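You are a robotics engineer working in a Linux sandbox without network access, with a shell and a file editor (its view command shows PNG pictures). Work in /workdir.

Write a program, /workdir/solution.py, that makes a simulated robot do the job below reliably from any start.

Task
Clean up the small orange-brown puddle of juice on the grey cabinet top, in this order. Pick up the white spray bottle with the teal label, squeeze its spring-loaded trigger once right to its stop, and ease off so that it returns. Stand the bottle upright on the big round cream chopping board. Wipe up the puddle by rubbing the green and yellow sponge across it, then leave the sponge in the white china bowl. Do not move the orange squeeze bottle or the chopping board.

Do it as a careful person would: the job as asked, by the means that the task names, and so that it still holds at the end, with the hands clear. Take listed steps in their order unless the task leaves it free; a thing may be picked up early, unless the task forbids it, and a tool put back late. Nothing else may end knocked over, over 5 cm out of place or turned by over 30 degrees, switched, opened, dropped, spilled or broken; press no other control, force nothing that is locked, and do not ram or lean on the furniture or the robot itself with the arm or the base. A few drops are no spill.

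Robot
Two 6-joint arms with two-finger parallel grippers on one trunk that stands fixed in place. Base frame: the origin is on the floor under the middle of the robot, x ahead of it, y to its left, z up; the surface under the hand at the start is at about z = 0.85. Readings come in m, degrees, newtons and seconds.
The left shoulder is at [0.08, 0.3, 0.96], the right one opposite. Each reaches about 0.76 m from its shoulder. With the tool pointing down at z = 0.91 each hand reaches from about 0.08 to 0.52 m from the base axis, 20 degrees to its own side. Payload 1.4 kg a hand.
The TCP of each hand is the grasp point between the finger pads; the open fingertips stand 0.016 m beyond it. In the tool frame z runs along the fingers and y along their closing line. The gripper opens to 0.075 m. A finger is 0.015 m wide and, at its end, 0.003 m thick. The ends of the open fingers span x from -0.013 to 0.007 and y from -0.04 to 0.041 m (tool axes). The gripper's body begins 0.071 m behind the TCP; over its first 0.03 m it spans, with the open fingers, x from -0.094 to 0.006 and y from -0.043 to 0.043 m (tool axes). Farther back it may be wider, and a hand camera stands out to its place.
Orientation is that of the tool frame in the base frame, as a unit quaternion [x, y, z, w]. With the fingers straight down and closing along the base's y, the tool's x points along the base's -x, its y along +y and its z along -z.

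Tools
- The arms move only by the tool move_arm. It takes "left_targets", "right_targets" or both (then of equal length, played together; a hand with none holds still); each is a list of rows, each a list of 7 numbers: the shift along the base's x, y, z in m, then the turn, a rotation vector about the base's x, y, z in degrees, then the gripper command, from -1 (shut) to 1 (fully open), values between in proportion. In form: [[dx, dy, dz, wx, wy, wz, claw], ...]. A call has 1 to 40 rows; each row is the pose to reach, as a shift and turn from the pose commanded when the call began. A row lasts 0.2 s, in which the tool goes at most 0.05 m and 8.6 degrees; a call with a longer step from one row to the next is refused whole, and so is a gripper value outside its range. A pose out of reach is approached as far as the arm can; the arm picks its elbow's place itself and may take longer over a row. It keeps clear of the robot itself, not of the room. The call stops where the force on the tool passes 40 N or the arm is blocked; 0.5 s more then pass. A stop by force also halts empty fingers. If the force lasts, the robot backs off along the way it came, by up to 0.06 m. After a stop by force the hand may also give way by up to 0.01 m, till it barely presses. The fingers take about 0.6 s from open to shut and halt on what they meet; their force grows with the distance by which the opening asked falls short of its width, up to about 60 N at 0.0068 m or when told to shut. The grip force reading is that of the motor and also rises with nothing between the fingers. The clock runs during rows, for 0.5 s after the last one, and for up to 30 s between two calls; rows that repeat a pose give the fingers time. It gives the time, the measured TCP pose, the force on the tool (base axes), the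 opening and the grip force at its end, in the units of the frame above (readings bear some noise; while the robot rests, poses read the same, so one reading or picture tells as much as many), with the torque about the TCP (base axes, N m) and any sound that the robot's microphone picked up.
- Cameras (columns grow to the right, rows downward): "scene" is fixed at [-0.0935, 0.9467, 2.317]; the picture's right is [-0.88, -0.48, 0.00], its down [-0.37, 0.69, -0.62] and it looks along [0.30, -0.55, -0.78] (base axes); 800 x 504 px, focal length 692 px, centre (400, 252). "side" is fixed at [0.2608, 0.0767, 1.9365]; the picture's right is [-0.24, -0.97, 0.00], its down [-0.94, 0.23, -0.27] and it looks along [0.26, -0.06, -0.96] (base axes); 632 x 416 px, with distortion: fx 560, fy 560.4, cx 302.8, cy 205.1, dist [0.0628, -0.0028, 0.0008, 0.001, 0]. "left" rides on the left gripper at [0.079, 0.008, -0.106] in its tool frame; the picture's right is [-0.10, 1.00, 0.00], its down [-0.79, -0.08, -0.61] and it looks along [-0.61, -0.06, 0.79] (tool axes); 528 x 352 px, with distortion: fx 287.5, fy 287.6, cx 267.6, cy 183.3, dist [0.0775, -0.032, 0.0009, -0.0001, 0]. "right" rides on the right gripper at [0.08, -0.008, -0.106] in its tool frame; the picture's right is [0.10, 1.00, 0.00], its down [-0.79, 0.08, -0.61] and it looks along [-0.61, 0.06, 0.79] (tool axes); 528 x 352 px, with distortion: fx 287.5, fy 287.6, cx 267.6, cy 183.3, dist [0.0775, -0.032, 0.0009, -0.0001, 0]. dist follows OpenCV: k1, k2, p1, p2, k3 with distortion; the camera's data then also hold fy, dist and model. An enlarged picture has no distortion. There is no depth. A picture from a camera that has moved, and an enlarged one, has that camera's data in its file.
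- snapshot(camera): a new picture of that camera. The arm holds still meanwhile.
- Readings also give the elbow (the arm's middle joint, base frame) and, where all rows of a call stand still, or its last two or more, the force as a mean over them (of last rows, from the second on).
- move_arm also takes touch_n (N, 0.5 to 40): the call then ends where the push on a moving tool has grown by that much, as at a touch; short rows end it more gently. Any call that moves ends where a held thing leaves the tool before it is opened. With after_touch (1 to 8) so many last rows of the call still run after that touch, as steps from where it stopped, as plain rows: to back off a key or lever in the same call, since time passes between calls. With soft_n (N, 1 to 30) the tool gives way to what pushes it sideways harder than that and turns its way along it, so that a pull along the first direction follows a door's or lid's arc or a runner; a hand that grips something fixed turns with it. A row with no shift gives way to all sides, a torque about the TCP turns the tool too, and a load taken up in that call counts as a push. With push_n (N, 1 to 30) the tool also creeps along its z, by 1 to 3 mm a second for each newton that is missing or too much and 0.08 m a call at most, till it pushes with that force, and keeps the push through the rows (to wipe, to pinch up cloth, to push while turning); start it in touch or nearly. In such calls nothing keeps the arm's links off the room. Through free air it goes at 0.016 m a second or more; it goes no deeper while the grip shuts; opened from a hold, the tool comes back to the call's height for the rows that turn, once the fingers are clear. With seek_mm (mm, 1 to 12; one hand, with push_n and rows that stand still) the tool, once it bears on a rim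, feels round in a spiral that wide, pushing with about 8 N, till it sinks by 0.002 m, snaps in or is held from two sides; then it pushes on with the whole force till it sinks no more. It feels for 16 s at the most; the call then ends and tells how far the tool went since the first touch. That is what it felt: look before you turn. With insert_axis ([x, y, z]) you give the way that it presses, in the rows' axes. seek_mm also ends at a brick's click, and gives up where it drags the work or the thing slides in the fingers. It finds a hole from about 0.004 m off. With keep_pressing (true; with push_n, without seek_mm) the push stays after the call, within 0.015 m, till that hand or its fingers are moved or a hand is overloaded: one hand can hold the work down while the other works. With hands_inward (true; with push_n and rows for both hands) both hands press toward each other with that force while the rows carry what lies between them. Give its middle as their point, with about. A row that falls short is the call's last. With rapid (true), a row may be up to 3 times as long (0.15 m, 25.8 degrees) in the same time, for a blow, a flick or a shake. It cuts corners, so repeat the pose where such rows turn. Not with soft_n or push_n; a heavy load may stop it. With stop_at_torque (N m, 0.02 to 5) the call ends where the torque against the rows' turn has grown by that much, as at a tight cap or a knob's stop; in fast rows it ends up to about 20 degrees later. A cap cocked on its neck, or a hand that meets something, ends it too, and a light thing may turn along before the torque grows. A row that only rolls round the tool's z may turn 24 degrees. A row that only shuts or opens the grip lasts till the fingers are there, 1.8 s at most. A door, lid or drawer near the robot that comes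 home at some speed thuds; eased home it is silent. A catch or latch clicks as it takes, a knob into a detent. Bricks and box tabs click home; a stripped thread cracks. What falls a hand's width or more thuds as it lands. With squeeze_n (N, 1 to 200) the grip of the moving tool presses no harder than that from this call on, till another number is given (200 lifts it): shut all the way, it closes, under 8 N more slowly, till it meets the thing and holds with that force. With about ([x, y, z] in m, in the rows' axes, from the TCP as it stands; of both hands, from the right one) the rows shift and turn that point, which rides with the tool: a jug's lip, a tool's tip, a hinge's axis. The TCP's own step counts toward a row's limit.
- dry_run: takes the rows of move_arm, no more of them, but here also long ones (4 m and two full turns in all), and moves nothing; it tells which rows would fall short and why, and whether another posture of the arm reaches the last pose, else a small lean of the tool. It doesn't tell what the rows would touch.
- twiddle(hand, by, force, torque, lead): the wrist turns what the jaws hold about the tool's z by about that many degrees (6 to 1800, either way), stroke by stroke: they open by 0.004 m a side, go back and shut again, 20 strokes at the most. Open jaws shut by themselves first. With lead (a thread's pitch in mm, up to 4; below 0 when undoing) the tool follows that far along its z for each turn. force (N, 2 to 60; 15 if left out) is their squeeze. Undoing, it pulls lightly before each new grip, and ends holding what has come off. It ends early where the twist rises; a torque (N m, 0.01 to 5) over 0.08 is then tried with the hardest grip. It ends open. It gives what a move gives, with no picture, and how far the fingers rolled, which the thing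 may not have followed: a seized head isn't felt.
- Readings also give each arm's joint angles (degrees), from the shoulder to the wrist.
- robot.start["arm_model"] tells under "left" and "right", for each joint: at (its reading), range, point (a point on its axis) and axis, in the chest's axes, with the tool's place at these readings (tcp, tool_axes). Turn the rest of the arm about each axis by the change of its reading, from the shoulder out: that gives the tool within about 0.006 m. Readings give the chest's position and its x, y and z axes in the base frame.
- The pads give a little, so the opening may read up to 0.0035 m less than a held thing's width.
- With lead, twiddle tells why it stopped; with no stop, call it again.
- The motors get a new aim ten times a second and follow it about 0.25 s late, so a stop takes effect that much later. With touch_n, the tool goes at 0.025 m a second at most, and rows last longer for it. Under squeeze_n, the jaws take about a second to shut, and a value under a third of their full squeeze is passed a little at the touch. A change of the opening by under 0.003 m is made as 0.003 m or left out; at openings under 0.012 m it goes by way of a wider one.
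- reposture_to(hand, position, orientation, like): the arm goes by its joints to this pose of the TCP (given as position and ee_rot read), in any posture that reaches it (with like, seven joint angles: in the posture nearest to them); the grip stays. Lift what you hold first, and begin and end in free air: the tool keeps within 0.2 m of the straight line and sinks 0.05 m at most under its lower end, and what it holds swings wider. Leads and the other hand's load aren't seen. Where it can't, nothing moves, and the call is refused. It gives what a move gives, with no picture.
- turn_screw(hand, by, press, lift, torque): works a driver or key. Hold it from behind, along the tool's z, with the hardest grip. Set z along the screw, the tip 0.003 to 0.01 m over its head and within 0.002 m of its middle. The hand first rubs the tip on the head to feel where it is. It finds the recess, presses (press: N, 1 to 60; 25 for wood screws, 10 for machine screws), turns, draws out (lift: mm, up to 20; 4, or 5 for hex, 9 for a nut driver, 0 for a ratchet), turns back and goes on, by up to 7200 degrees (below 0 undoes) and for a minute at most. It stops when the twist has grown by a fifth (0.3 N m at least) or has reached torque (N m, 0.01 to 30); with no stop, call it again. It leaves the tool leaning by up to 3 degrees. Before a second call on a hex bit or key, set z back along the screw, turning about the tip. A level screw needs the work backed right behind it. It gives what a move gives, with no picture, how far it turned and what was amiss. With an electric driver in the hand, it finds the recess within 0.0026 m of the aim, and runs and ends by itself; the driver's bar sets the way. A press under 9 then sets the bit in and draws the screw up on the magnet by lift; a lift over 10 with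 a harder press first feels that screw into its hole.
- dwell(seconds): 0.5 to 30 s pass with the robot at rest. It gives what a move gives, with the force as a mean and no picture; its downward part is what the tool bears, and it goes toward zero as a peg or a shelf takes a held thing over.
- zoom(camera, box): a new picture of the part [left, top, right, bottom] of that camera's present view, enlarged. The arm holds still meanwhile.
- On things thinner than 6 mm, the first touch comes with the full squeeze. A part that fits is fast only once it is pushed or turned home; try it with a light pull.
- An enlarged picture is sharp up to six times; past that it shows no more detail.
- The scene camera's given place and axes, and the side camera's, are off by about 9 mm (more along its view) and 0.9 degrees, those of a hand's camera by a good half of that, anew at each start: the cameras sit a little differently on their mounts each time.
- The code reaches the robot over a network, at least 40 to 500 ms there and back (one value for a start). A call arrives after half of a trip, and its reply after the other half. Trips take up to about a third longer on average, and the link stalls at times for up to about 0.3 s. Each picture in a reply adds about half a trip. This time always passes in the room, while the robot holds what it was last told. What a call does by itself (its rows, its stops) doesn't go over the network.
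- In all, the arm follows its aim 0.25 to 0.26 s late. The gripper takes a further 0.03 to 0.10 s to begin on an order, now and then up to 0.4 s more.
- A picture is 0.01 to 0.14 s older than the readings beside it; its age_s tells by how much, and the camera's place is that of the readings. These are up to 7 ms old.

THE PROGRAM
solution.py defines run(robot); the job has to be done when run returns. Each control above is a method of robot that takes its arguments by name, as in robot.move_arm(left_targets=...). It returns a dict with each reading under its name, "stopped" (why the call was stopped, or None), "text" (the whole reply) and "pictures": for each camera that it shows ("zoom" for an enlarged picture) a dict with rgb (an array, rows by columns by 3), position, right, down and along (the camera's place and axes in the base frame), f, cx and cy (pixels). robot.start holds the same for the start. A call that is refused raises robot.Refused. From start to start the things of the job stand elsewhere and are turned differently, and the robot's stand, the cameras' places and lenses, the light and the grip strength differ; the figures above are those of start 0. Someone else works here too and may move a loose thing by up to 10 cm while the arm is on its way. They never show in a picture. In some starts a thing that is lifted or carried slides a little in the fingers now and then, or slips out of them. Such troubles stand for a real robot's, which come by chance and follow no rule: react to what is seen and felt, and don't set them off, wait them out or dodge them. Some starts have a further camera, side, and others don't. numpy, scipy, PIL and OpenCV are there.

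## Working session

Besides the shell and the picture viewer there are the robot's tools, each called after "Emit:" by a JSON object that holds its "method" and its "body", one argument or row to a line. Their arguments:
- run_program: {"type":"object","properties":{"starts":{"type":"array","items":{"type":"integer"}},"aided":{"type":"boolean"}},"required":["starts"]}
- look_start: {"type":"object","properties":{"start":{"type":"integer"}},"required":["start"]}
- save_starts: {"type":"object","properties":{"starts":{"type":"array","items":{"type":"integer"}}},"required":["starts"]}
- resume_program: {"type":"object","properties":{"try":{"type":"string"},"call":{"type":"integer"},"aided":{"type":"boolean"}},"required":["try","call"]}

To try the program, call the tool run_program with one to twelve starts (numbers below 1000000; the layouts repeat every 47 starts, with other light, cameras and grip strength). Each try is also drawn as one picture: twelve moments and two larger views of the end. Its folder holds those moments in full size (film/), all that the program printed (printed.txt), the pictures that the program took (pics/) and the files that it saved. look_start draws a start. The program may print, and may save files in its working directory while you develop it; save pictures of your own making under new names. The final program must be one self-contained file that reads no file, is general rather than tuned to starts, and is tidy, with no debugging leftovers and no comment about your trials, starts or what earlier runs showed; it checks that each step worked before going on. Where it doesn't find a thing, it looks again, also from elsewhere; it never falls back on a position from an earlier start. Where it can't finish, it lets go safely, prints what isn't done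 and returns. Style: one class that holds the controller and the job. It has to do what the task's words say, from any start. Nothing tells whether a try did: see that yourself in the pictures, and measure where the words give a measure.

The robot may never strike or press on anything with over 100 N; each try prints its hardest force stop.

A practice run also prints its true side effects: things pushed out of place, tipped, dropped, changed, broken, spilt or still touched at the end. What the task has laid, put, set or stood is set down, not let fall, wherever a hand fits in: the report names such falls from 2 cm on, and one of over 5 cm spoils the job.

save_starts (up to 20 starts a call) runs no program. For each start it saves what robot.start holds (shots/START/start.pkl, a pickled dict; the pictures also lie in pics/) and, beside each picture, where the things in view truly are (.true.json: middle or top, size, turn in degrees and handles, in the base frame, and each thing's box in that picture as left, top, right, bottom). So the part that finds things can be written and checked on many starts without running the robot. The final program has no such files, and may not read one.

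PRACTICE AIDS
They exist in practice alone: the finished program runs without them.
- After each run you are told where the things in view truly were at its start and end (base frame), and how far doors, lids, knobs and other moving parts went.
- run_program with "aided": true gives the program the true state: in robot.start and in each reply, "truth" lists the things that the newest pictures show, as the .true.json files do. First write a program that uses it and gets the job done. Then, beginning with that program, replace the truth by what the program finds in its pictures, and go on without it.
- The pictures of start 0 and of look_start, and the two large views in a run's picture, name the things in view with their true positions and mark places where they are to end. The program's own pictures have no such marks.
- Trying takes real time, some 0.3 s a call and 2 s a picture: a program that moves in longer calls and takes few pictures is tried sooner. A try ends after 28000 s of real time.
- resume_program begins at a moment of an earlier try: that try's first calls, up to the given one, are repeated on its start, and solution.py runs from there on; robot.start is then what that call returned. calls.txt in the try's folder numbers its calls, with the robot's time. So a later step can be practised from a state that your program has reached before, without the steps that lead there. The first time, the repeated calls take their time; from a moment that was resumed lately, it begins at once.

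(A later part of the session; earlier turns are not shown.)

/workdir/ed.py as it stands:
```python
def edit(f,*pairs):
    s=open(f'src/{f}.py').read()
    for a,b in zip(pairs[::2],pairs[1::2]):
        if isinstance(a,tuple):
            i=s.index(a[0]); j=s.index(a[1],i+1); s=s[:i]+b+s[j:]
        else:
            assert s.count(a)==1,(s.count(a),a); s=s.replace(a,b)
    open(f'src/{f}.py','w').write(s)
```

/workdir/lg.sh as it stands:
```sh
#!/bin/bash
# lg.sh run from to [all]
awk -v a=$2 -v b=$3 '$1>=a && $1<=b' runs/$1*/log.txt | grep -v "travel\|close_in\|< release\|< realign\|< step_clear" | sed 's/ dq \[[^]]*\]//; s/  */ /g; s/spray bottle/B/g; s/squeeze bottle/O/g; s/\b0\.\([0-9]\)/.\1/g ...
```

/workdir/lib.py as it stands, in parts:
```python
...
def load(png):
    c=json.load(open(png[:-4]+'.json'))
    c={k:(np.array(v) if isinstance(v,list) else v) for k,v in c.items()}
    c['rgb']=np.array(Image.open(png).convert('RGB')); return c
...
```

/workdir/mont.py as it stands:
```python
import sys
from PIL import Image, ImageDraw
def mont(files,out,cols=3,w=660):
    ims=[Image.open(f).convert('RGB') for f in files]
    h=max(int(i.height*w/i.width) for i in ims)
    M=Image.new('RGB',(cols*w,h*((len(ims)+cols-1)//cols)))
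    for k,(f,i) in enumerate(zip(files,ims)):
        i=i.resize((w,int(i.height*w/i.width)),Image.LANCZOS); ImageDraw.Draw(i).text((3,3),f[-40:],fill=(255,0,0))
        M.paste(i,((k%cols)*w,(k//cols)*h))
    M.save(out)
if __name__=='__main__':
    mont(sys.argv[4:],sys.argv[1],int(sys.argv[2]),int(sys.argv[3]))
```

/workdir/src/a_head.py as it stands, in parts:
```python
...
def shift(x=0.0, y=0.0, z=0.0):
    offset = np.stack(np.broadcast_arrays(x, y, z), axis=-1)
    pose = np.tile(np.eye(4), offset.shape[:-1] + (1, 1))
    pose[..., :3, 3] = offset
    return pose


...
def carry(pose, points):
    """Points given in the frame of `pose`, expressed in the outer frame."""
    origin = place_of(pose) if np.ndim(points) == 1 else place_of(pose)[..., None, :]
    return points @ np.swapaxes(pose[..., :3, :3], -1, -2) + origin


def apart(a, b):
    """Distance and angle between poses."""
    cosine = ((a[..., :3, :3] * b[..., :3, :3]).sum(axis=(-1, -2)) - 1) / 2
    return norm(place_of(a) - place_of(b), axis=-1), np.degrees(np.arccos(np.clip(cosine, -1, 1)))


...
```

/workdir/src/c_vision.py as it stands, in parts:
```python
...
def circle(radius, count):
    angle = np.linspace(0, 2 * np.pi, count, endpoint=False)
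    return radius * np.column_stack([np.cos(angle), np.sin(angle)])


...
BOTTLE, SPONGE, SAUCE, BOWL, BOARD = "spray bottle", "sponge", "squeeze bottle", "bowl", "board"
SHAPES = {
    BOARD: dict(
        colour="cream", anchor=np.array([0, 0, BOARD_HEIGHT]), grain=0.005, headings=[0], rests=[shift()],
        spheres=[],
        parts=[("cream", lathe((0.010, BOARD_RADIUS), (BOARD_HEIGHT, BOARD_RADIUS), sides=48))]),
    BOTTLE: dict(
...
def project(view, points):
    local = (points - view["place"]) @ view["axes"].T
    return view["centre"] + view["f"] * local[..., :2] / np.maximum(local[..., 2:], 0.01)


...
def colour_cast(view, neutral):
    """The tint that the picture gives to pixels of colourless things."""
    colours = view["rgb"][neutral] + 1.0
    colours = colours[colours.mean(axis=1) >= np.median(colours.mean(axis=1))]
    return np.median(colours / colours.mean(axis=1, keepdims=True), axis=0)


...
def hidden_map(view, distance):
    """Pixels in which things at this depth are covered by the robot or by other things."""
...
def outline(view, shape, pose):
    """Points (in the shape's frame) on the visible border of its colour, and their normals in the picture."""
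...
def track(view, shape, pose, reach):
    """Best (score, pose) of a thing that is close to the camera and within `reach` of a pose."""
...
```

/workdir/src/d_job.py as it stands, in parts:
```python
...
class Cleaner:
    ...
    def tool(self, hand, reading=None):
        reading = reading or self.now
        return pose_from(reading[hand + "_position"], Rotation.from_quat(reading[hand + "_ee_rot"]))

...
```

```bash
cd /workdir && cat > tw2.py <<'E'
exec(open('tv.py').read().split("if __name__")[0])
import glob
ims=[]
for r,ns in (('015_start15',(16,18,20,22,25,28)),('015_start29',None)):
    for f in ([f'runs/{r}/fit_{n:03d}.pkl' for n in ns] if ns else sorted(glob.glob(f'runs/{r}/fit_*.pkl'))[:6]):
        view,col,pose,reach=pickle.load(open(f,'rb')); sh=SHAPES[BOTTLE]
        view['grey']=140*colour_cast(view,hidden_map(dict(view,covers=view['covers'][:2]),0)>0)
        s,p=track(view,sh,pose,reach); print(f,round(s,2),np.round(carry(p,sh['anchor']),4),np.round(view['grey']))
        im=np.clip(view['rgb']*140./view['grey'],0,255).astype(np.uint8); im=cv2.resize(im,None,fx=2,fy=2)
        for u in 2*project(view,carry(p,outline(view,sh,p)[0]))+.5: cv2.circle(im,(int(round(u[0])),int(round(u[1]))),1,(255,0,255),-1)
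        ims.append(im[150:620,370:700])
cv2.imwrite('v/a.png',np.vstack([np.hstack(ims[:6]),np.hstack(ims[6:])])[...,::-1])
E
python tw2.py 2>&1 | head -20
```

```text
runs/015_start15/fit_016.pkl 0.85 [ 0.654 -0.091  1.059] [148. 140. 131.]
runs/015_start15/fit_018.pkl 0.84 [ 0.654 -0.087  1.06 ] [149. 140. 131.]
runs/015_start15/fit_020.pkl 0.71 [ 0.66  -0.081  1.065] [149. 140. 130.]
runs/015_start15/fit_022.pkl 0.73 [ 0.655 -0.084  1.063] [150. 140. 130.]
runs/015_start15/fit_025.pkl 0.7 [ 0.663 -0.082  1.068] [150. 140. 130.]
runs/015_start15/fit_028.pkl 0.76 [ 0.657 -0.084  1.064] [149. 140. 130.]
runs/015_start29/fit_016.pkl 0.76 [ 0.641 -0.118  1.057] [150. 139. 131.]
runs/015_start29/fit_018.pkl 0.8 [ 0.639 -0.121  1.058] [150. 139. 131.]
runs/015_start29/fit_020.pkl 0.82 [ 0.64  -0.123  1.057] [149. 139. 132.]
runs/015_start29/fit_022.pkl 0.73 [ 0.645 -0.115  1.06 ] [150. 139. 131.]
runs/015_start29/fit_024.pkl 0.72 [ 0.643 -0.119  1.059] [150. 139. 131.]
runs/015_start29/fit_026.pkl 0.73 [ 0.644 -0.118  1.059] [150. 139. 131.]
```

View /workdir/v/a.png

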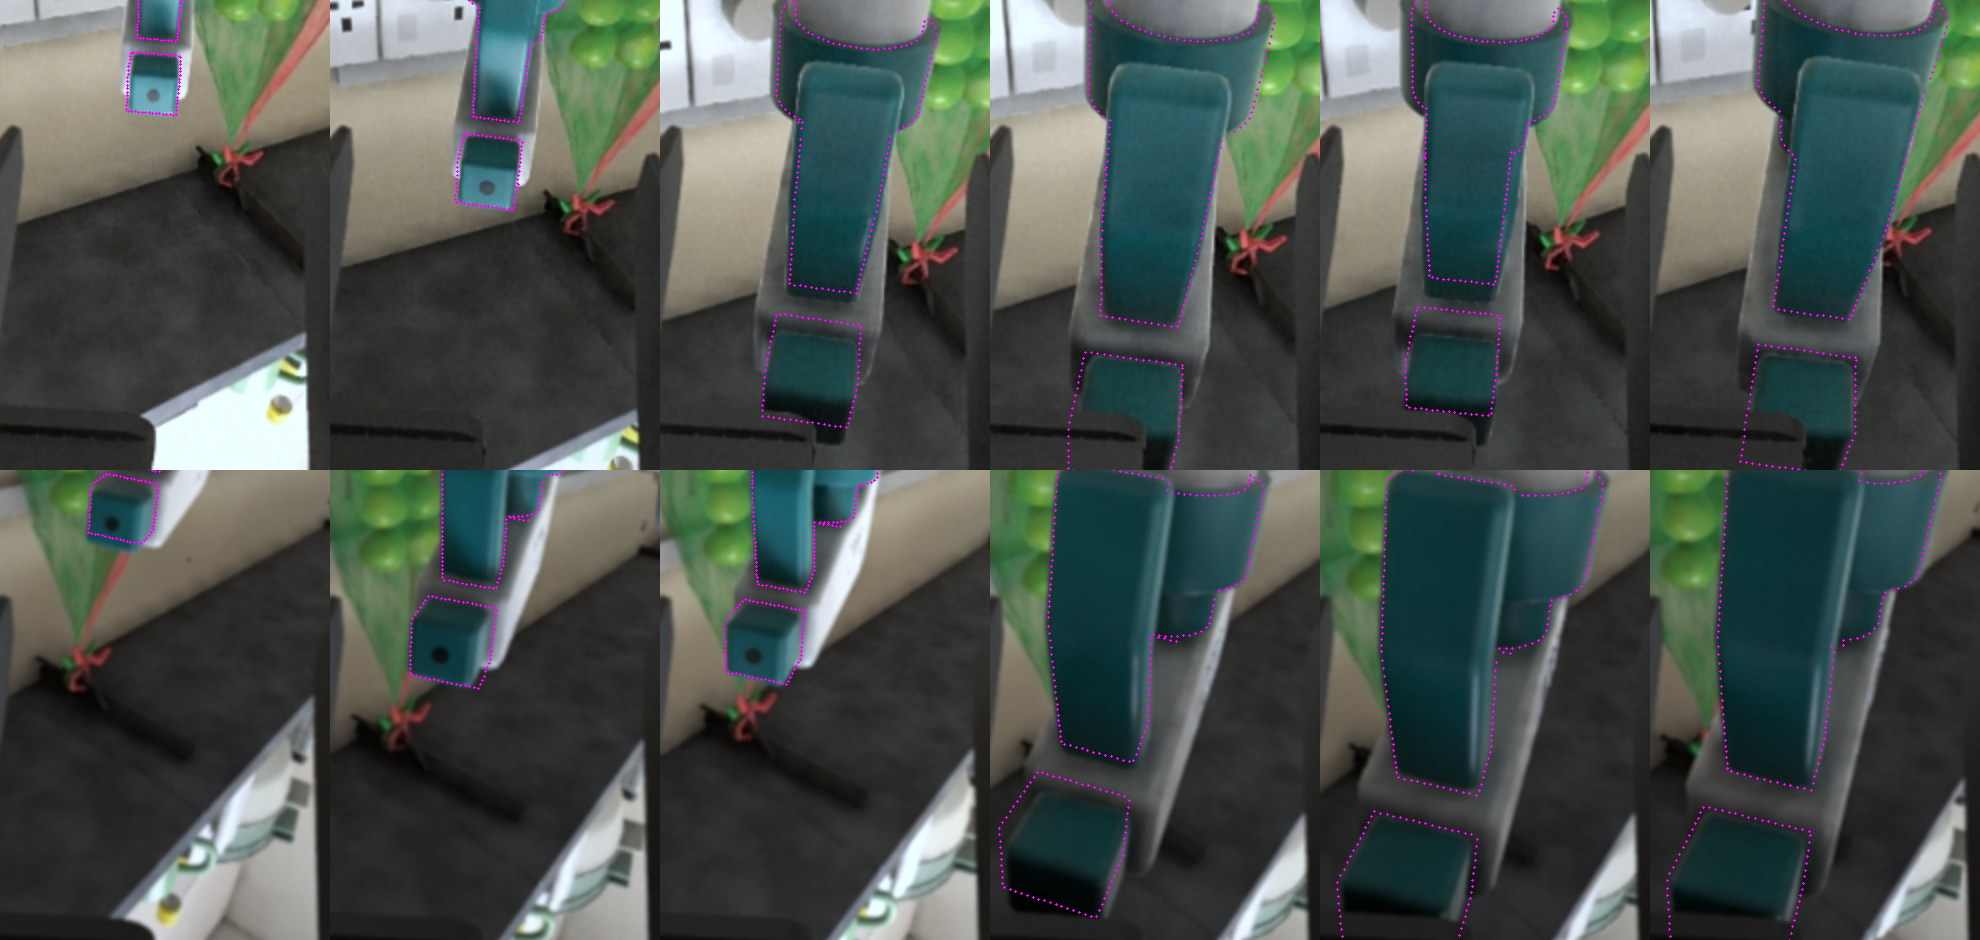

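```bash
cd /workdir && cat > e1.py <<'E'
from ed import edit
edit('d_job','''            for _ in range(4):
                goal = seen @ offset''','''            for count in range(1, 5):
                goal = seen @ offset''',
'''                    return None
                if apart(self.tool(hand), seen @ offset)[0] < tolerance:''','''                    return None
                seen = shift(*(1 - 1 / count) * (carry(expected, anchor) - carry(seen, anchor))) @ seen
                if apart(self.tool(hand), seen @ offset)[0] < tolerance:''',
'''Gives the thing's pose as last seen, or''','''Gives the thing's pose, as the mean of the looks at the last stop, or''')
E
python e1.py; for i in $(seq 0 29); do ls shots/$i/pics | grep -q side || echo -n "$i "; done; echo; cat build.py; python build.py noside
```

```text
import sys
s=''.join(open(f'src/{n}.py').read() for n in ('a_head','b_arm','c_vision','d_job'))
if 'final' not in sys.argv:
    s+='\nNOSIDE=%s\n'%('noside' in sys.argv)+open('src/z_debug.py').read()
    for a in sys.argv[1:]:
        if a.endswith('.py'): s+=open(a).read()
open('solution.py','w').write(s); compile(s,'solution.py','exec'); print(len(s.split('\n')),'lines')
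1560 lines
```

Emit:
{"method": "run_program", "body": {
  "starts": [21,27,62,47,48,49,50,51,57,58],
  "aided": true
}}

```text
start 21: the program ran to its end; ended at 141 s after 83 calls; force stops 0; side effects: none; picture: runs/016_start21/film.png
truly, at the start (base frame, m): spray bottle middle [0.641, -0.092, 0.985], turned 3.0 degrees; spray bottle trigger middle [0.604, -0.094, 1.075], turned to -0.0 degrees (shut 0.0, open 20.0); chopping board middle [0.654, 0.232, 0.858], turned 9.0 degrees; sponge middle [0.502, -0.209, 0.866]; china bowl middle [0.684, -0.308, 0.878], turned -107.0 degrees; chilli squeeze bottle middle [0.527, -0.345, 0.955], turned -85.0 degrees; cabinet drawer middle [0.549, 0.233, 0.688], slid to 0.0 (shut 0.0, open 0.26); sink scraper middle [0.628, 0.496, 0.859], turned -88.0 degrees; freezer door middle [0.337, -0.665, 1.005], turned to 0.0 degrees (shut 0.0, open 110.0)
truly, at the end (base frame, m): spray bottle middle [0.592, 0.16, 1.001], turned 39.0 degrees; spray bottle trigger middle [0.564, 0.137, 1.091], turned to -0.0 degrees (shut 0.0, open 20.0); chopping board middle [0.654, 0.232, 0.858], turned 9.0 degrees; sponge middle [0.687, -0.306, 0.876]; china bowl middle [0.684, -0.308, 0.878], turned -107.0 degrees; chilli squeeze bottle middle [0.527, -0.345, 0.955], turned -85.0 degrees; spice jar middle [0.463, -0.478, 1.28], turned -118.0 degrees; spice jar middle [0.515, -0.446, 1.278], turned -115.0 degrees; spice jar lid middle [0.463, -0.478, 1.327], turned -118.0 degrees; spice jar lid middle [0.515, -0.446, 1.323], turned -115.0 degrees; spice jar middle [0.442, -0.54, 1.278], turned -132.0 degrees; cabinet drawer middle [0.549, 0.233, 0.688], slid to 0.0 (shut 0.0, open 0.26); spice jar lid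 middle [0.442, -0.54, 1.323], turned -132.0 degrees; spice jar middle [0.522, -0.522, 1.28], turned -120.0 degrees; freezer door middle [0.337, -0.665, 1.005], turned to 0.0 degrees (shut 0.0, open 110.0); spice jar middle [0.57, -0.483, 1.284], turned -110.0 degrees
truly, parts that move: spray bottle trigger turns from 0 (shut) to 20 (open) degrees: -0 at the start, -0 to 20 on the way, -0 at the end; cabinet drawer slides from 0 (shut) to 260 (open) mm: 0 at the start, 0 to 0 on the way, 0 at the end; freezer door turns from 0 (shut) to 110 (open) degrees: 0 at the start, 0 to 0 on the way, 0 at the end; tall cabinet door turns from 0 (shut) to 88 (open) degrees: 0 at the start, 0 to 0 on the way, 0 at the end
The job is done.

start 27: the program ran to its end; ended at 143 s after 77 calls; force stops 0; side effects: none; picture: runs/016_start27/film.png
truly, at the start (base frame, m): spray bottle middle [0.654, 0.031, 0.985], turned -3.0 degrees; spray bottle trigger middle [0.617, 0.033, 1.075], turned to -0.0 degrees (shut 0.0, open 20.0); chopping board middle [0.62, 0.255, 0.858], turned -180.0 degrees; sponge middle [0.509, -0.195, 0.866]; china bowl middle [0.684, -0.248, 0.878], turned 13.0 degrees; chilli squeeze bottle middle [0.517, -0.309, 0.955], turned 86.0 degrees; cabinet drawer middle [0.549, 0.233, 0.688], slid to 0.0 (shut 0.0, open 0.26); sink scraper middle [0.628, 0.496, 0.859], turned -88.0 degrees; freezer door middle [0.337, -0.665, 1.005], turned to 0.0 degrees (shut 0.0, open 110.0)
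truly, at the end (base frame, m): spray bottle middle [0.623, 0.244, 1.001], turned -25.0 degrees; spray bottle trigger middle [0.59, 0.259, 1.092], turned to -0.0 degrees (shut 0.0, open 20.0); chopping board middle [0.62, 0.255, 0.858], turned -180.0 degrees; sponge middle [0.688, -0.247, 0.877]; china bowl middle [0.684, -0.248, 0.878], turned 13.0 degrees; chilli squeeze bottle middle [0.517, -0.309, 0.955], turned 86.0 degrees; spice jar middle [0.463, -0.478, 1.28], turned -118.0 degrees; spice jar middle [0.515, -0.446, 1.278], turned -115.0 degrees; spice jar lid middle [0.515, -0.446, 1.323], turned -115.0 degrees; spice jar middle [0.442, -0.54, 1.278], turned -132.0 degrees; cabinet drawer middle [0.549, 0.233, 0.688], slid to 0.0 (shut 0.0, open 0.26); spice jar middle [0.57, -0.483, 1.284], turned -110.0 degrees; freezer door middle [0.337, -0.665, 1.005], turned to 0.0 degrees (shut 0.0, open 110.0)
truly, parts that move: spray bottle trigger turns from 0 (shut) to 20 (open) degrees: -0 at the start, -0 to 20 on the way, -0 at the end; cabinet drawer slides from 0 (shut) to 260 (open) mm: 0 at the start, 0 to 0 on the way, 0 at the end; freezer door turns from 0 (shut) to 110 (open) degrees: 0 at the start, 0 to 0 on the way, 0 at the end; sink tap knob turns from 0 (shut) to 120 (open) degrees: 0 at the start, 0 to 0 on the way, 0 at the end; tall cabinet door turns from 0 (shut) to 88 (open) degrees: 0 at the start, 0 to 0 on the way, 0 at the end
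The job is done.

start 62: the program ran to its end; ended at 229 s after 119 calls; force stops 0; side effects: none; picture: runs/016_start62/film.png
truly, at the start (base frame, m): spray bottle middle [0.648, -0.087, 0.985], turned 32.0 degrees; spray bottle trigger middle [0.617, -0.107, 1.075], turned to -0.0 degrees (shut 0.0, open 20.0); chopping board middle [0.643, 0.213, 0.858], turned -4.0 degrees; sponge middle [0.561, -0.192, 0.866]; china bowl middle [0.712, -0.302, 0.878], turned 178.0 degrees; chilli squeeze bottle middle [0.504, -0.28, 0.955], turned 122.0 degrees; cabinet drawer middle [0.549, 0.233, 0.688], slid to 0.0 (shut 0.0, open 0.26); sink scraper middle [0.628, 0.496, 0.859], turned -88.0 degrees; freezer door middle [0.337, -0.665, 1.005], turned to 0.0 degrees (shut 0.0, open 110.0)
truly, at the end (base frame, m): spray bottle middle [0.59, 0.171, 1.001], turned 42.0 degrees; spray bottle trigger middle [0.563, 0.147, 1.092], turned to -0.0 degrees (shut 0.0, open 20.0); chopping board middle [0.643, 0.213, 0.858], turned -4.0 degrees; sponge middle [0.715, -0.3, 0.877]; china bowl middle [0.712, -0.302, 0.878], turned 178.0 degrees; chilli squeeze bottle middle [0.504, -0.28, 0.955], turned 122.0 degrees; spice jar middle [0.463, -0.478, 1.28], turned -118.0 degrees; spice jar middle [0.515, -0.446, 1.278], turned -115.0 degrees; spice jar lid middle [0.515, -0.446, 1.323], turned -115.0 degrees; spice jar middle [0.442, -0.54, 1.278], turned -132.0 degrees; cabinet drawer middle [0.549, 0.233, 0.688], slid to 0.0 (shut 0.0, open 0.26); spice jar middle [0.522, -0.522, 1.28], turned -120.0 degrees; spice jar middle [0.57, -0.483, 1.284], turned -110.0 degrees; freezer door middle [0.337, -0.665, 1.005], turned to 0.0 degrees (shut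 0.0, open 110.0)
truly, parts that move: spray bottle trigger turns from 0 (shut) to 20 (open) degrees: -0 at the start, -0 to 20 on the way, -0 at the end; cabinet drawer slides from 0 (shut) to 260 (open) mm: 0 at the start, 0 to 0 on the way, 0 at the end; freezer door turns from 0 (shut) to 110 (open) degrees: 0 at the start, 0 to 0 on the way, 0 at the end; tall cabinet door turns from 0 (shut) to 88 (open) degrees: 0 at the start, 0 to 0 on the way, 0 at the end
The job is done.

start 47: the program ran to its end; ended at 168 s after 82 calls; force stops 0; side effects: none; picture: runs/016_start47/film.png
truly, at the start (base frame, m): spray bottle middle [0.597, -0.1, 0.985], turned 72.0 degrees; spray bottle trigger middle [0.586, -0.135, 1.075], turned to -0.0 degrees (shut 0.0, open 20.0); chopping board middle [0.566, 0.255, 0.858], turned 94.0 degrees; sponge middle [0.436, -0.216, 0.867]; china bowl middle [0.621, -0.266, 0.878], turned 85.0 degrees; chilli squeeze bottle middle [0.446, -0.342, 0.956], turned 25.0 degrees; cabinet drawer middle [0.499, 0.233, 0.688], slid to 0.0 (shut 0.0, open 0.26); sink scraper middle [0.578, 0.496, 0.859], turned -88.0 degrees; dish soap bottle middle [0.732, 0.532, 0.957], turned -40.0 degrees; spice jar middle [0.465, -0.446, 1.278], turned -115.0 degrees; spice jar middle [0.52, -0.483, 1.284], turned -110.0 degrees; freezer door middle [0.287, -0.665, 1.005], turned to 0.0 degrees (shut 0.0, open 110.0); spice jar middle [0.413, -0.478, 1.28], turned -118.0 degrees
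truly, at the end (base frame, m): spray bottle middle [0.572, 0.233, 1.001], turned 132.0 degrees; spray bottle trigger middle [0.596, 0.205, 1.092], turned to -0.0 degrees (shut 0.0, open 20.0); chopping board middle [0.566, 0.255, 0.858], turned 94.0 degrees; sponge middle [0.622, -0.272, 0.878]; china bowl middle [0.621, -0.266, 0.878], turned 85.0 degrees; chilli squeeze bottle middle [0.446, -0.342, 0.956], turned 25.0 degrees; spice jar middle [0.465, -0.446, 1.278], turned -115.0 degrees; spice jar middle [0.413, -0.478, 1.28], turned -118.0 degrees; spice jar lid middle [0.465, -0.446, 1.323], turned -115.0 degrees; spice jar lid middle [0.413, -0.478, 1.327], turned -118.0 degrees; spice jar middle [0.392, -0.54, 1.278], turned -132.0 degrees; spice jar middle [0.52, -0.483, 1.284], turned -110.0 degrees; spice jar middle [0.472, -0.522, 1.28], turned -120.0 degrees; spice jar lid middle [0.392, -0.54, 1.323], turned -132.0 degrees; spice jar lid middle [0.472, -0.522, 1.327], turned -120.0 degrees; sink scraper middle [0.578, 0.496, 0.859], turned -88.0 degrees
truly, parts that move: spray bottle trigger turns from 0 (shut) to 20 (open) degrees: -0 at the start, -0 to 20 on the way, -0 at the end; cabinet drawer slides from 0 (shut) to 260 (open) mm: 0 at the start, 0 to 0 on the way, 0 at the end; freezer door turns from 0 (shut) to 110 (open) degrees: 0 at the start, 0 to 0 on the way, 0 at the end; sink tap knob turns from 0 (shut) to 120 (open) degrees: 0 at the start, 0 to 0 on the way, 0 at the end; tall cabinet door turns from 0 (shut) to 88 (open) degrees: 0 at the start, 0 to 0 on the way, 0 at the end
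The job is done.

start 48: the program ran to its end; ended at 175 s after 76 calls; force stops 0; side effects: none; picture: runs/016_start48/film.png
truly, at the start (base frame, m): spray bottle middle [0.698, -0.126, 0.985], turned -163.0 degrees; spray bottle trigger middle [0.734, -0.116, 1.075], turned to -0.0 degrees (shut 0.0, open 20.0); chopping board middle [0.62, 0.137, 0.858], turned -179.0 degrees; sponge middle [0.555, -0.243, 0.866]; china bowl middle [0.71, -0.367, 0.878], turned -3.0 degrees; chilli squeeze bottle middle [0.561, -0.388, 0.955], turned 110.0 degrees; cabinet drawer middle [0.599, 0.183, 0.688], slid to 0.0 (shut 0.0, open 0.26); sink scraper middle [0.678, 0.446, 0.859], turned -88.0 degrees; freezer door middle [0.387, -0.715, 1.005], turned to 0.0 degrees (shut 0.0, open 110.0); tall cabinet door middle [0.494, -0.221, 0.466], turned to 0.0 degrees (shut 0.0, open 88.0)
truly, at the end (base frame, m): spray bottle middle [0.64, 0.121, 1.001], turned -149.0 degrees; spray bottle trigger middle [0.672, 0.14, 1.091], turned to -0.0 degrees (shut 0.0, open 20.0); chopping board middle [0.62, 0.137, 0.858], turned -179.0 degrees; sponge middle [0.714, -0.369, 0.877]; china bowl middle [0.71, -0.367, 0.878], turned -4.0 degrees; chilli squeeze bottle middle [0.561, -0.388, 0.955], turned 110.0 degrees; spice jar middle [0.513, -0.528, 1.28], turned -118.0 degrees; spice jar middle [0.565, -0.496, 1.278], turned -115.0 degrees
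truly, parts that move: spray bottle trigger turns from 0 (shut) to 20 (open) degrees: -0 at the start, -0 to -0 on the way, -0 at the end; cabinet drawer slides from 0 (shut) to 260 (open) mm: 0 at the start, 0 to 0 on the way, 0 at the end; freezer door turns from 0 (shut) to 110 (open) degrees: 0 at the start, 0 to 0 on the way, 0 at the end; tall cabinet door turns from 0 (shut) to 88 (open) degrees: 0 at the start, 0 to 0 on the way, 0 at the end
The job is done.

start 49: the program ran to its end; ended at 137 s after 77 calls; force stops 0; side effects: none; picture: runs/016_start49/film.png
truly, at the start (base frame, m): spray bottle middle [0.575, -0.127, 0.985], turned -90.0 degrees; spray bottle trigger middle [0.575, -0.091, 1.075], turned to -0.0 degrees (shut 0.0, open 20.0); chopping board middle [0.535, 0.135, 0.858], turned -90.0 degrees; sponge middle [0.486, -0.267, 0.866]; china bowl middle [0.693, -0.295, 0.878], turned -77.0 degrees; chilli squeeze bottle middle [0.482, -0.384, 0.955], turned -176.0 degrees; cabinet drawer middle [0.499, 0.183, 0.688], slid to 0.0 (shut 0.0, open 0.26); sink scraper middle [0.578, 0.446, 0.859], turned -88.0 degrees; freezer door middle [0.287, -0.715, 1.005], turned to 0.0 degrees (shut 0.0, open 110.0); tall cabinet door middle [0.394, -0.221, 0.466], turned to 0.0 degrees (shut 0.0, open 88.0); sink colander middle [0.525, 0.722, 0.818], turned -90.0 degrees
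truly, at the end (base frame, m): spray bottle middle [0.533, 0.129, 1.001], turned -122.0 degrees; spray bottle trigger middle [0.553, 0.16, 1.091], turned to -0.0 degrees (shut 0.0, open 20.0); chopping board middle [0.535, 0.135, 0.858], turned -90.0 degrees; sponge middle [0.696, -0.293, 0.877]; china bowl middle [0.693, -0.295, 0.878], turned -77.0 degrees; chilli squeeze bottle middle [0.482, -0.384, 0.955], turned -176.0 degrees; sink scraper middle [0.578, 0.446, 0.859], turned -88.0 degrees; spice jar middle [0.465, -0.496, 1.278], turned -115.0 degrees; spice jar middle [0.413, -0.528, 1.28], turned -118.0 degrees; cabinet drawer middle [0.499, 0.183, 0.688], slid to 0.0 (shut 0.0, open 0.26); spice jar lid middle [0.465, -0.496, 1.323], turned -115.0 degrees; spice jar lid middle [0.413, -0.528, 1.327], turned -118.0 degrees; spice jar middle [0.52, -0.533, 1.284], turned -110.0 degrees
truly, parts that move: spray bottle trigger turns from 0 (shut) to 20 (open) degrees: -0 at the start, -0 to 20 on the way, -0 at the end; cabinet drawer slides from 0 (shut) to 260 (open) mm: 0 at the start, 0 to 0 on the way, 0 at the end; freezer door turns from 0 (shut) to 110 (open) degrees: 0 at the start, 0 to 0 on the way, 0 at the end; tall cabinet door turns from 0 (shut) to 88 (open) degrees: 0 at the start, 0 to 0 on the way, 0 at the end
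The job is done.

start 50: the program ran to its end; ended at 140 s after 74 calls; force stops 0; side effects: none; picture: runs/016_start50/film.png
truly, at the start (base frame, m): spray bottle middle [0.645, -0.122, 0.985], turned -80.0 degrees; spray bottle trigger middle [0.639, -0.085, 1.075], turned to -0.0 degrees (shut 0.0, open 20.0); chopping board middle [0.587, 0.152, 0.858], turned 96.0 degrees; sponge middle [0.499, -0.299, 0.866]; china bowl middle [0.725, -0.355, 0.878], turned 39.0 degrees; chilli squeeze bottle middle [0.489, -0.403, 0.956], turned 10.0 degrees; cabinet drawer middle [0.549, 0.183, 0.688], slid to 0.0 (shut 0.0, open 0.26); sink scraper middle [0.628, 0.446, 0.859], turned -88.0 degrees; dish soap bottle middle [0.782, 0.482, 0.957], turned -40.0 degrees; tall cabinet door middle [0.444, -0.221, 0.466], turned to 0.0 degrees (shut 0.0, open 88.0); freezer door middle [0.337, -0.715, 1.005], turned to 0.0 degrees (shut 0.0, open 110.0)
truly, at the end (base frame, m): spray bottle middle [0.598, 0.155, 1.001], turned -131.0 degrees; spray bottle trigger middle [0.623, 0.183, 1.091], turned to -0.0 degrees (shut 0.0, open 20.0); chopping board middle [0.587, 0.152, 0.858], turned 96.0 degrees; sponge middle [0.727, -0.356, 0.877]; china bowl middle [0.725, -0.355, 0.878], turned 39.0 degrees; chilli squeeze bottle middle [0.489, -0.403, 0.956], turned 10.0 degrees; spice jar middle [0.463, -0.528, 1.28], turned -118.0 degrees; spice jar middle [0.515, -0.496, 1.278], turned -115.0 degrees; sink scraper middle [0.628, 0.446, 0.859], turned -88.0 degrees; spice jar lid middle [0.515, -0.496, 1.323], turned -115.0 degrees; spice jar lid middle [0.463, -0.528, 1.327], turned -118.0 degrees; cabinet drawer middle [0.549, 0.183, 0.688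], slid to 0.0 (shut 0.0, open 0.26)
truly, parts that move: spray bottle trigger turns from 0 (shut) to 20 (open) degrees: -0 at the start, -0 to 20 on the way, -0 at the end; cabinet drawer slides from 0 (shut) to 260 (open) mm: 0 at the start, 0 to 0 on the way, 0 at the end; tall cabinet door turns from 0 (shut) to 88 (open) degrees: 0 at the start, 0 to 0 on the way, 0 at the end; freezer door turns from 0 (shut) to 110 (open) degrees: 0 at the start, 0 to 0 on the way, 0 at the end
The job is done.

start 51: the program ran to its end; ended at 171 s after 78 calls; force stops 0; side effects: none; picture: runs/016_start51/film.png
truly, at the start (base frame, m): spray bottle middle [0.699, -0.043, 0.985], turned 11.0 degrees; spray bottle trigger middle [0.663, -0.05, 1.075], turned to -0.0 degrees (shut 0.0, open 20.0); chopping board middle [0.618, 0.254, 0.858], turned -89.0 degrees; sponge middle [0.562, -0.223, 0.866]; china bowl middle [0.747, -0.312, 0.878], turned -64.0 degrees; chilli squeeze bottle middle [0.577, -0.322, 0.955], turned -160.0 degrees; cabinet drawer middle [0.599, 0.233, 0.688], slid to 0.0 (shut 0.0, open 0.26); sink scraper middle [0.678, 0.496, 0.859], turned -88.0 degrees; freezer door middle [0.387, -0.665, 1.005], turned to 0.0 degrees (shut 0.0, open 110.0); spice jar middle [0.513, -0.478, 1.28], turned -118.0 degrees; tall cabinet door middle [0.494, -0.171, 0.466], turned to 0.0 degrees (shut 0.0, open 88.0)
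truly, at the end (base frame, m): spray bottle middle [0.571, 0.195, 1.001], turned 40.0 degrees; spray bottle trigger middle [0.543, 0.172, 1.092], turned to -0.0 degrees (shut 0.0, open 20.0); chopping board middle [0.618, 0.254, 0.858], turned -89.0 degrees; sponge middle [0.751, -0.314, 0.876]; china bowl middle [0.747, -0.312, 0.878], turned -64.0 degrees; chilli squeeze bottle middle [0.577, -0.322, 0.955], turned -160.0 degrees; spice jar middle [0.513, -0.478, 1.28], turned -118.0 degrees; spice jar middle [0.565, -0.446, 1.278], turned -115.0 degrees; spice jar lid middle [0.513, -0.478, 1.327], turned -118.0 degrees; spice jar middle [0.492, -0.54, 1.278], turned -132.0 degrees; spice jar lid middle [0.565, -0.446, 1.323], turned -115.0 degrees
truly, parts that move: spray bottle trigger turns from 0 (shut) to 20 (open) degrees: -0 at the start, -0 to 20 on the way, -0 at the end; cabinet drawer slides from 0 (shut) to 260 (open) mm: 0 at the start, 0 to 0 on the way, 0 at the end; freezer door turns from 0 (shut) to 110 (open) degrees: 0 at the start, 0 to 0 on the way, 0 at the end; tall cabinet door turns from 0 (shut) to 88 (open) degrees: 0 at the start, 0 to 0 on the way, 0 at the end
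The job is done.

start 57: the program ran to its end; ended at 147 s after 80 calls; force stops 0; side effects: none; picture: runs/016_start57/film.png
truly, at the start (base frame, m): spray bottle middle [0.689, -0.007, 0.985], turned -175.0 degrees; spray bottle trigger middle [0.726, -0.004, 1.075], turned to -0.0 degrees (shut 0.0, open 20.0); chopping board middle [0.724, 0.287, 0.858], turned -98.0 degrees; sponge middle [0.535, -0.128, 0.867]; china bowl middle [0.707, -0.256, 0.878], turned -11.0 degrees; chilli squeeze bottle middle [0.524, -0.269, 0.956], turned -88.0 degrees; cabinet drawer middle [0.599, 0.283, 0.688], slid to 0.0 (shut 0.0, open 0.26); sink scraper middle [0.678, 0.546, 0.859], turned -88.0 degrees; freezer door middle [0.387, -0.615, 1.005], turned to 0.0 degrees (shut 0.0, open 110.0); tall cabinet door middle [0.494, -0.121, 0.466], turned to 0.0 degrees (shut 0.0, open 88.0)
truly, at the end (base frame, m): spray bottle middle [0.756, 0.279, 1.001], turned 147.0 degrees; spray bottle trigger middle [0.786, 0.259, 1.092], turned to -0.0 degrees (shut 0.0, open 20.0); chopping board middle [0.724, 0.287, 0.858], turned -98.0 degrees; sponge middle [0.71, -0.258, 0.876]; china bowl middle [0.707, -0.256, 0.878], turned -11.0 degrees; chilli squeeze bottle middle [0.524, -0.269, 0.956], turned -88.0 degrees; spice jar middle [0.513, -0.428, 1.28], turned -118.0 degrees; spice jar middle [0.565, -0.396, 1.278], turned -115.0 degrees; spice jar lid middle [0.513, -0.428, 1.327], turned -118.0 degrees; spice jar middle [0.492, -0.49, 1.278], turned -132.0 degrees; freezer door middle [0.387, -0.615, 1.005], turned to 0.0 degrees (shut 0.0, open 110.0); spice jar lid middle [0.565, -0.396, 1.323], turned -115.0 degrees; spice jar lid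 middle [0.492, -0.49, 1.323], turned -132.0 degrees; spice jar middle [0.572, -0.472, 1.28], turned -120.0 degrees; spice jar middle [0.62, -0.433, 1.284], turned -110.0 degrees; spice jar middle [0.484, -0.567, 1.281], turned -138.0 degrees
truly, parts that move: spray bottle trigger turns from 0 (shut) to 20 (open) degrees: -0 at the start, -0 to -0 on the way, -0 at the end; cabinet drawer slides from 0 (shut) to 260 (open) mm: 0 at the start, 0 to 0 on the way, 0 at the end; freezer door turns from 0 (shut) to 110 (open) degrees: 0 at the start, 0 to 0 on the way, 0 at the end; tall cabinet door turns from 0 (shut) to 88 (open) degrees: 0 at the start, 0 to 0 on the way, 0 at the end; sink tap knob turns from 0 (shut) to 120 (open) degrees: 0 at the start, 0 to 0 on the way, 0 at the end
The job is done.

start 58: the program ran to its end; ended at 173 s after 76 calls; force stops 0; side effects: none; picture: runs/016_start58/film.png
truly, at the start (base frame, m): spray bottle middle [0.601, -0.107, 0.985], turned 178.0 degrees; spray bottle trigger middle [0.638, -0.108, 1.075], turned to -0.0 degrees (shut 0.0, open 20.0); chopping board middle [0.586, 0.195, 0.858], turned -84.0 degrees; sponge middle [0.473, -0.237, 0.866]; china bowl middle [0.605, -0.23, 0.878], turned -90.0 degrees; chilli squeeze bottle middle [0.54, -0.355, 0.955], turned -107.0 degrees; cabinet drawer middle [0.499, 0.233, 0.688], slid to 0.0 (shut 0.0, open 0.26); sink scraper middle [0.578, 0.496, 0.859], turned -88.0 degrees; dish soap bottle middle [0.732, 0.532, 0.957], turned -40.0 degrees; freezer door middle [0.287, -0.665, 1.005], turned to 0.0 degrees (shut 0.0, open 110.0); carrier bag middle [0.806, 0.203, 1.229], turned -77.0 degrees; spice jar middle [0.465, -0.446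, 1.278], turned -115.0 degrees; spice jar middle [0.413, -0.478, 1.28], turned -118.0 degrees; carrier bag middle [0.796, 0.13, 1.236], turned -90.0 degrees; tall cabinet door middle [0.394, -0.171, 0.466], turned to 0.0 degrees (shut 0.0, open 88.0)
truly, at the end (base frame, m): spray bottle middle [0.567, 0.155, 1.001], turned -140.0 degrees; spray bottle trigger middle [0.596, 0.179, 1.092], turned to -0.0 degrees (shut 0.0, open 20.0); chopping board middle [0.586, 0.195, 0.858], turned -84.0 degrees; sponge middle [0.601, -0.235, 0.877]; china bowl middle [0.605, -0.23, 0.878], turned -90.0 degrees; chilli squeeze bottle middle [0.54, -0.355, 0.955], turned -107.0 degrees; spice jar middle [0.465, -0.446, 1.278], turned -115.0 degrees; spice jar middle [0.413, -0.478, 1.28], turned -118.0 degrees; spice jar lid middle [0.465, -0.446, 1.323], turned -115.0 degrees; spice jar lid middle [0.413, -0.478, 1.327], turned -118.0 degrees; spice jar middle [0.392, -0.54, 1.278], turned -132.0 degrees; cabinet drawer middle [0.499, 0.233, 0.688], slid to 0.0 (shut 0.0, open 0.26); spice jar middle [0.52, -0.483, 1.284], turned -110.0 degrees; spice jar middle [0.472, -0.522, 1.28], turned -120.0 degrees; sink scraper middle [0.578, 0.496, 0.859], turned -88.0 degrees; spice jar lid middle [0.392, -0.54, 1.323], turned -132.0 degrees
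truly, parts that move: spray bottle trigger turns from 0 (shut) to 20 (open) degrees: -0 at the start, -0 to 20 on the way, -0 at the end; cabinet drawer slides from 0 (shut) to 260 (open) mm: 0 at the start, 0 to 0 on the way, 0 at the end; freezer door turns from 0 (shut) to 110 (open) degrees: 0 at the start, 0 to 0 on the way, 0 at the end; tall cabinet door turns from 0 (shut) to 88 (open) degrees: 0 at the start, 0 to 0 on the way, 0 at the end; sink tap knob turns from 0 (shut) to 120 (open) degrees: 0 at the start, 0 to 0 on the way, 0 at the end
The job is done.
```

```bash
cd /workdir && for r in 016_start48 016_start57; do a=$(grep "> squeeze_trigger" runs/$r/log.txt | head -1 | awk '{print $1}'); b=$(grep "< squeeze_trigger" runs/$r/log.txt | head -1 | awk '{print $1}'); ./lg.sh $r $((a-1)) $b | grep -v "route" | head -34; done; python - <<'E'
import glob,re
from mont import mont
fs=[]
for r in ('016_start48','016_start57','016_start58'):
    L=open(f'runs/{r}/log.txt').read().split('\n'); a=[int(l.split()[0]) for l in L if 'squeeze_trigger' in l]
    fs+=[f for f in sorted(glob.glob(f'runs/{r}/fit_*.png')) if a[0]<int(f[-7:-4])<a[1]][-3:]
mont(fs,'v/a.png',3,600)
E
```

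```text
 21 . 47.1 r 2 <.6962 -.1222 1.1123 t 12 4 1> e [-1 2 2] F5 lag6 w .0238 50.2 
 21 < take_hold right B = True 
 22 . 50.5 r 12 <.6970 -.1245 1.1540 t 12 6 1> e [ -1 0 -11] F24 lag96 w .0238 50.5 
 22 < pick_bottle = right 
 22 > squeeze_trigger right
 23 . 55.0 r 17 <.6028 .0527 1.1533 t 32 5 1> e [ 1 2 -12] F8 lag102 w .0238 49.8 
 24 . 58.7 l 14 <.5582 .1432 1.0841 t -58 -15 -0> e [ 0 0 -1] F6 lag2 
 25 INTOOL B [ 2. -7. 127.] z 1.02 tilt 3
 25 track .81
 25 < sight_of left B = <.5899 .0509 .8678 o 35 5 2> TRUE [.603, .046, 1.02] yaw -147.0 tilt 3 trig -.0 
 26 . 62.2 l 8 <.5933 .0988 1.0625 t -56 -13 -5> e [0 0 0] F5 lag4 
 27 INTOOL B [ 2. -7. 127.] z 1.02 tilt 3
 27 track .80
 27 < sight_of left B = <.5958 .0473 .8698 o 32 4 1> TRUE [.603, .046, 1.02] yaw -147.0 tilt 3 trig -.0 
 28 . 64.4 l 2 <.5970 .0963 1.0636 t -58 -14 -4> e [ 0 1 -1] F5 lag2 
 29 INTOOL B [ 1. -7. 127.] z 1.02 tilt 3
 29 track .78
 29 < sight_of left B = <.5980 .0497 .8700 o 32 4 1> TRUE [.603, .046, 1.02] yaw -147.0 tilt 3 trig -.0 
 30 . 67.3 l 5 <.6192 .0648 1.0743 t -58 -14 -4> e [0 0 0] F6 lag5 
 31 INTOOL B [ 1. -7. 127.] z 1.02 tilt 3
 31 track .67
 31 < sight_of left B = <.5950 .0484 .8715 o 32 4 1> TRUE [.603, .046, 1.02] yaw -147.0 tilt 3 trig -.0 
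 32 . 70.2 l 2 <.6176 .0610 1.0697 t -59 -14 -3> e [-2 -4 -5] F5 lag5 w .0296 49.8 ['heard: click']
 33 . 72.2 l 2 <.6142 .0573 1.0702 t -60 -14 -3> e [-5 -7 -4] F6 lag9 w .0749 .1 
 34 . 75.1 l 9 <.5665 .1459 1.0468 t -58 -14 -4> e [ 0 0 -3] F4 lag6 w .0749 .1 
 34 < squeeze_trigger = True 
 23 . 44.0 l 2 <.6969 -.0092 1.0991 t -3 1 3> e [ 0 -1 3] F5 lag8 w .0238 59.2 
 23 < take_hold left B = True 
 24 . 47.2 l 13 <.6968 -.0066 1.0954 t -3 6 6> e [ 2 0 13] F12 lag66 w .0238 58.9 
 24 < pick_bottle = left 
 24 > squeeze_trigger left
 25 . 50.5 l 13 <.5826 .0698 1.1307 t -20 3 3> e [ 1 -2 -20] F10 lag96 w .0238 59.1 
 26 . 54.2 r 15 <.5584 -.0254 1.0871 t 70 -15 -0> e [0 0 2] F8 lag4 w .0749 .1 
 27 INTOOL B [-11. -5. 131.] z 1.007 tilt 4
 27 track .80
 27 < sight_of right B = <.5469 .0745 .8698 o -23 5 1> TRUE [.56, .076, 1.007] yaw 157.0 tilt 4 trig -.0 
 28 . 56.4 r 7 <.5549 .0189 1.0607 t 67 -16 5> e [-1 -1 -2] F3 lag7 w .0749 .1 
 29 INTOOL B [-11. -4. 132.] z 1.008 tilt 4
 29 track .74
 29 < sight_of right B = <.5479 .0753 .8677 o -23 4 1> TRUE [.56, .076, 1.008] yaw 157.0 tilt 4 trig -.0 
 30 . 58.4 r 6 <.5717 .0572 1.0731 t 67 -16 4> e [ 0 -1 1] F4 lag6 w .0749 .1 
 31 INTOOL B [-12. -5. 131.] z 1.008 tilt 4
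 31 track .66
 31 < sight_of right B = <.5446 .0786 .8691 o -23 5 1> TRUE [.56, .076, 1.008] yaw 157.0 tilt 4 trig -.0 
 32 . 59.8 r 2 <.5697 .0617 1.0666 t 68 -15 4> e [-2 4 -5] F5 lag4 w .0295 59.1 ['heard: click']
 33 . 61.1 r 2 <.5655 .0649 1.0672 t 69 -15 4> e [-6 7 -5] F6 lag9 w .0749 .1 
 34 . 63.3 r 8 <.5381 -.0169 1.0453 t 67 -15 5> e [ 0 0 -4] F5 lag7 w .0749 .1 
 34 < squeeze_trigger = True 
```

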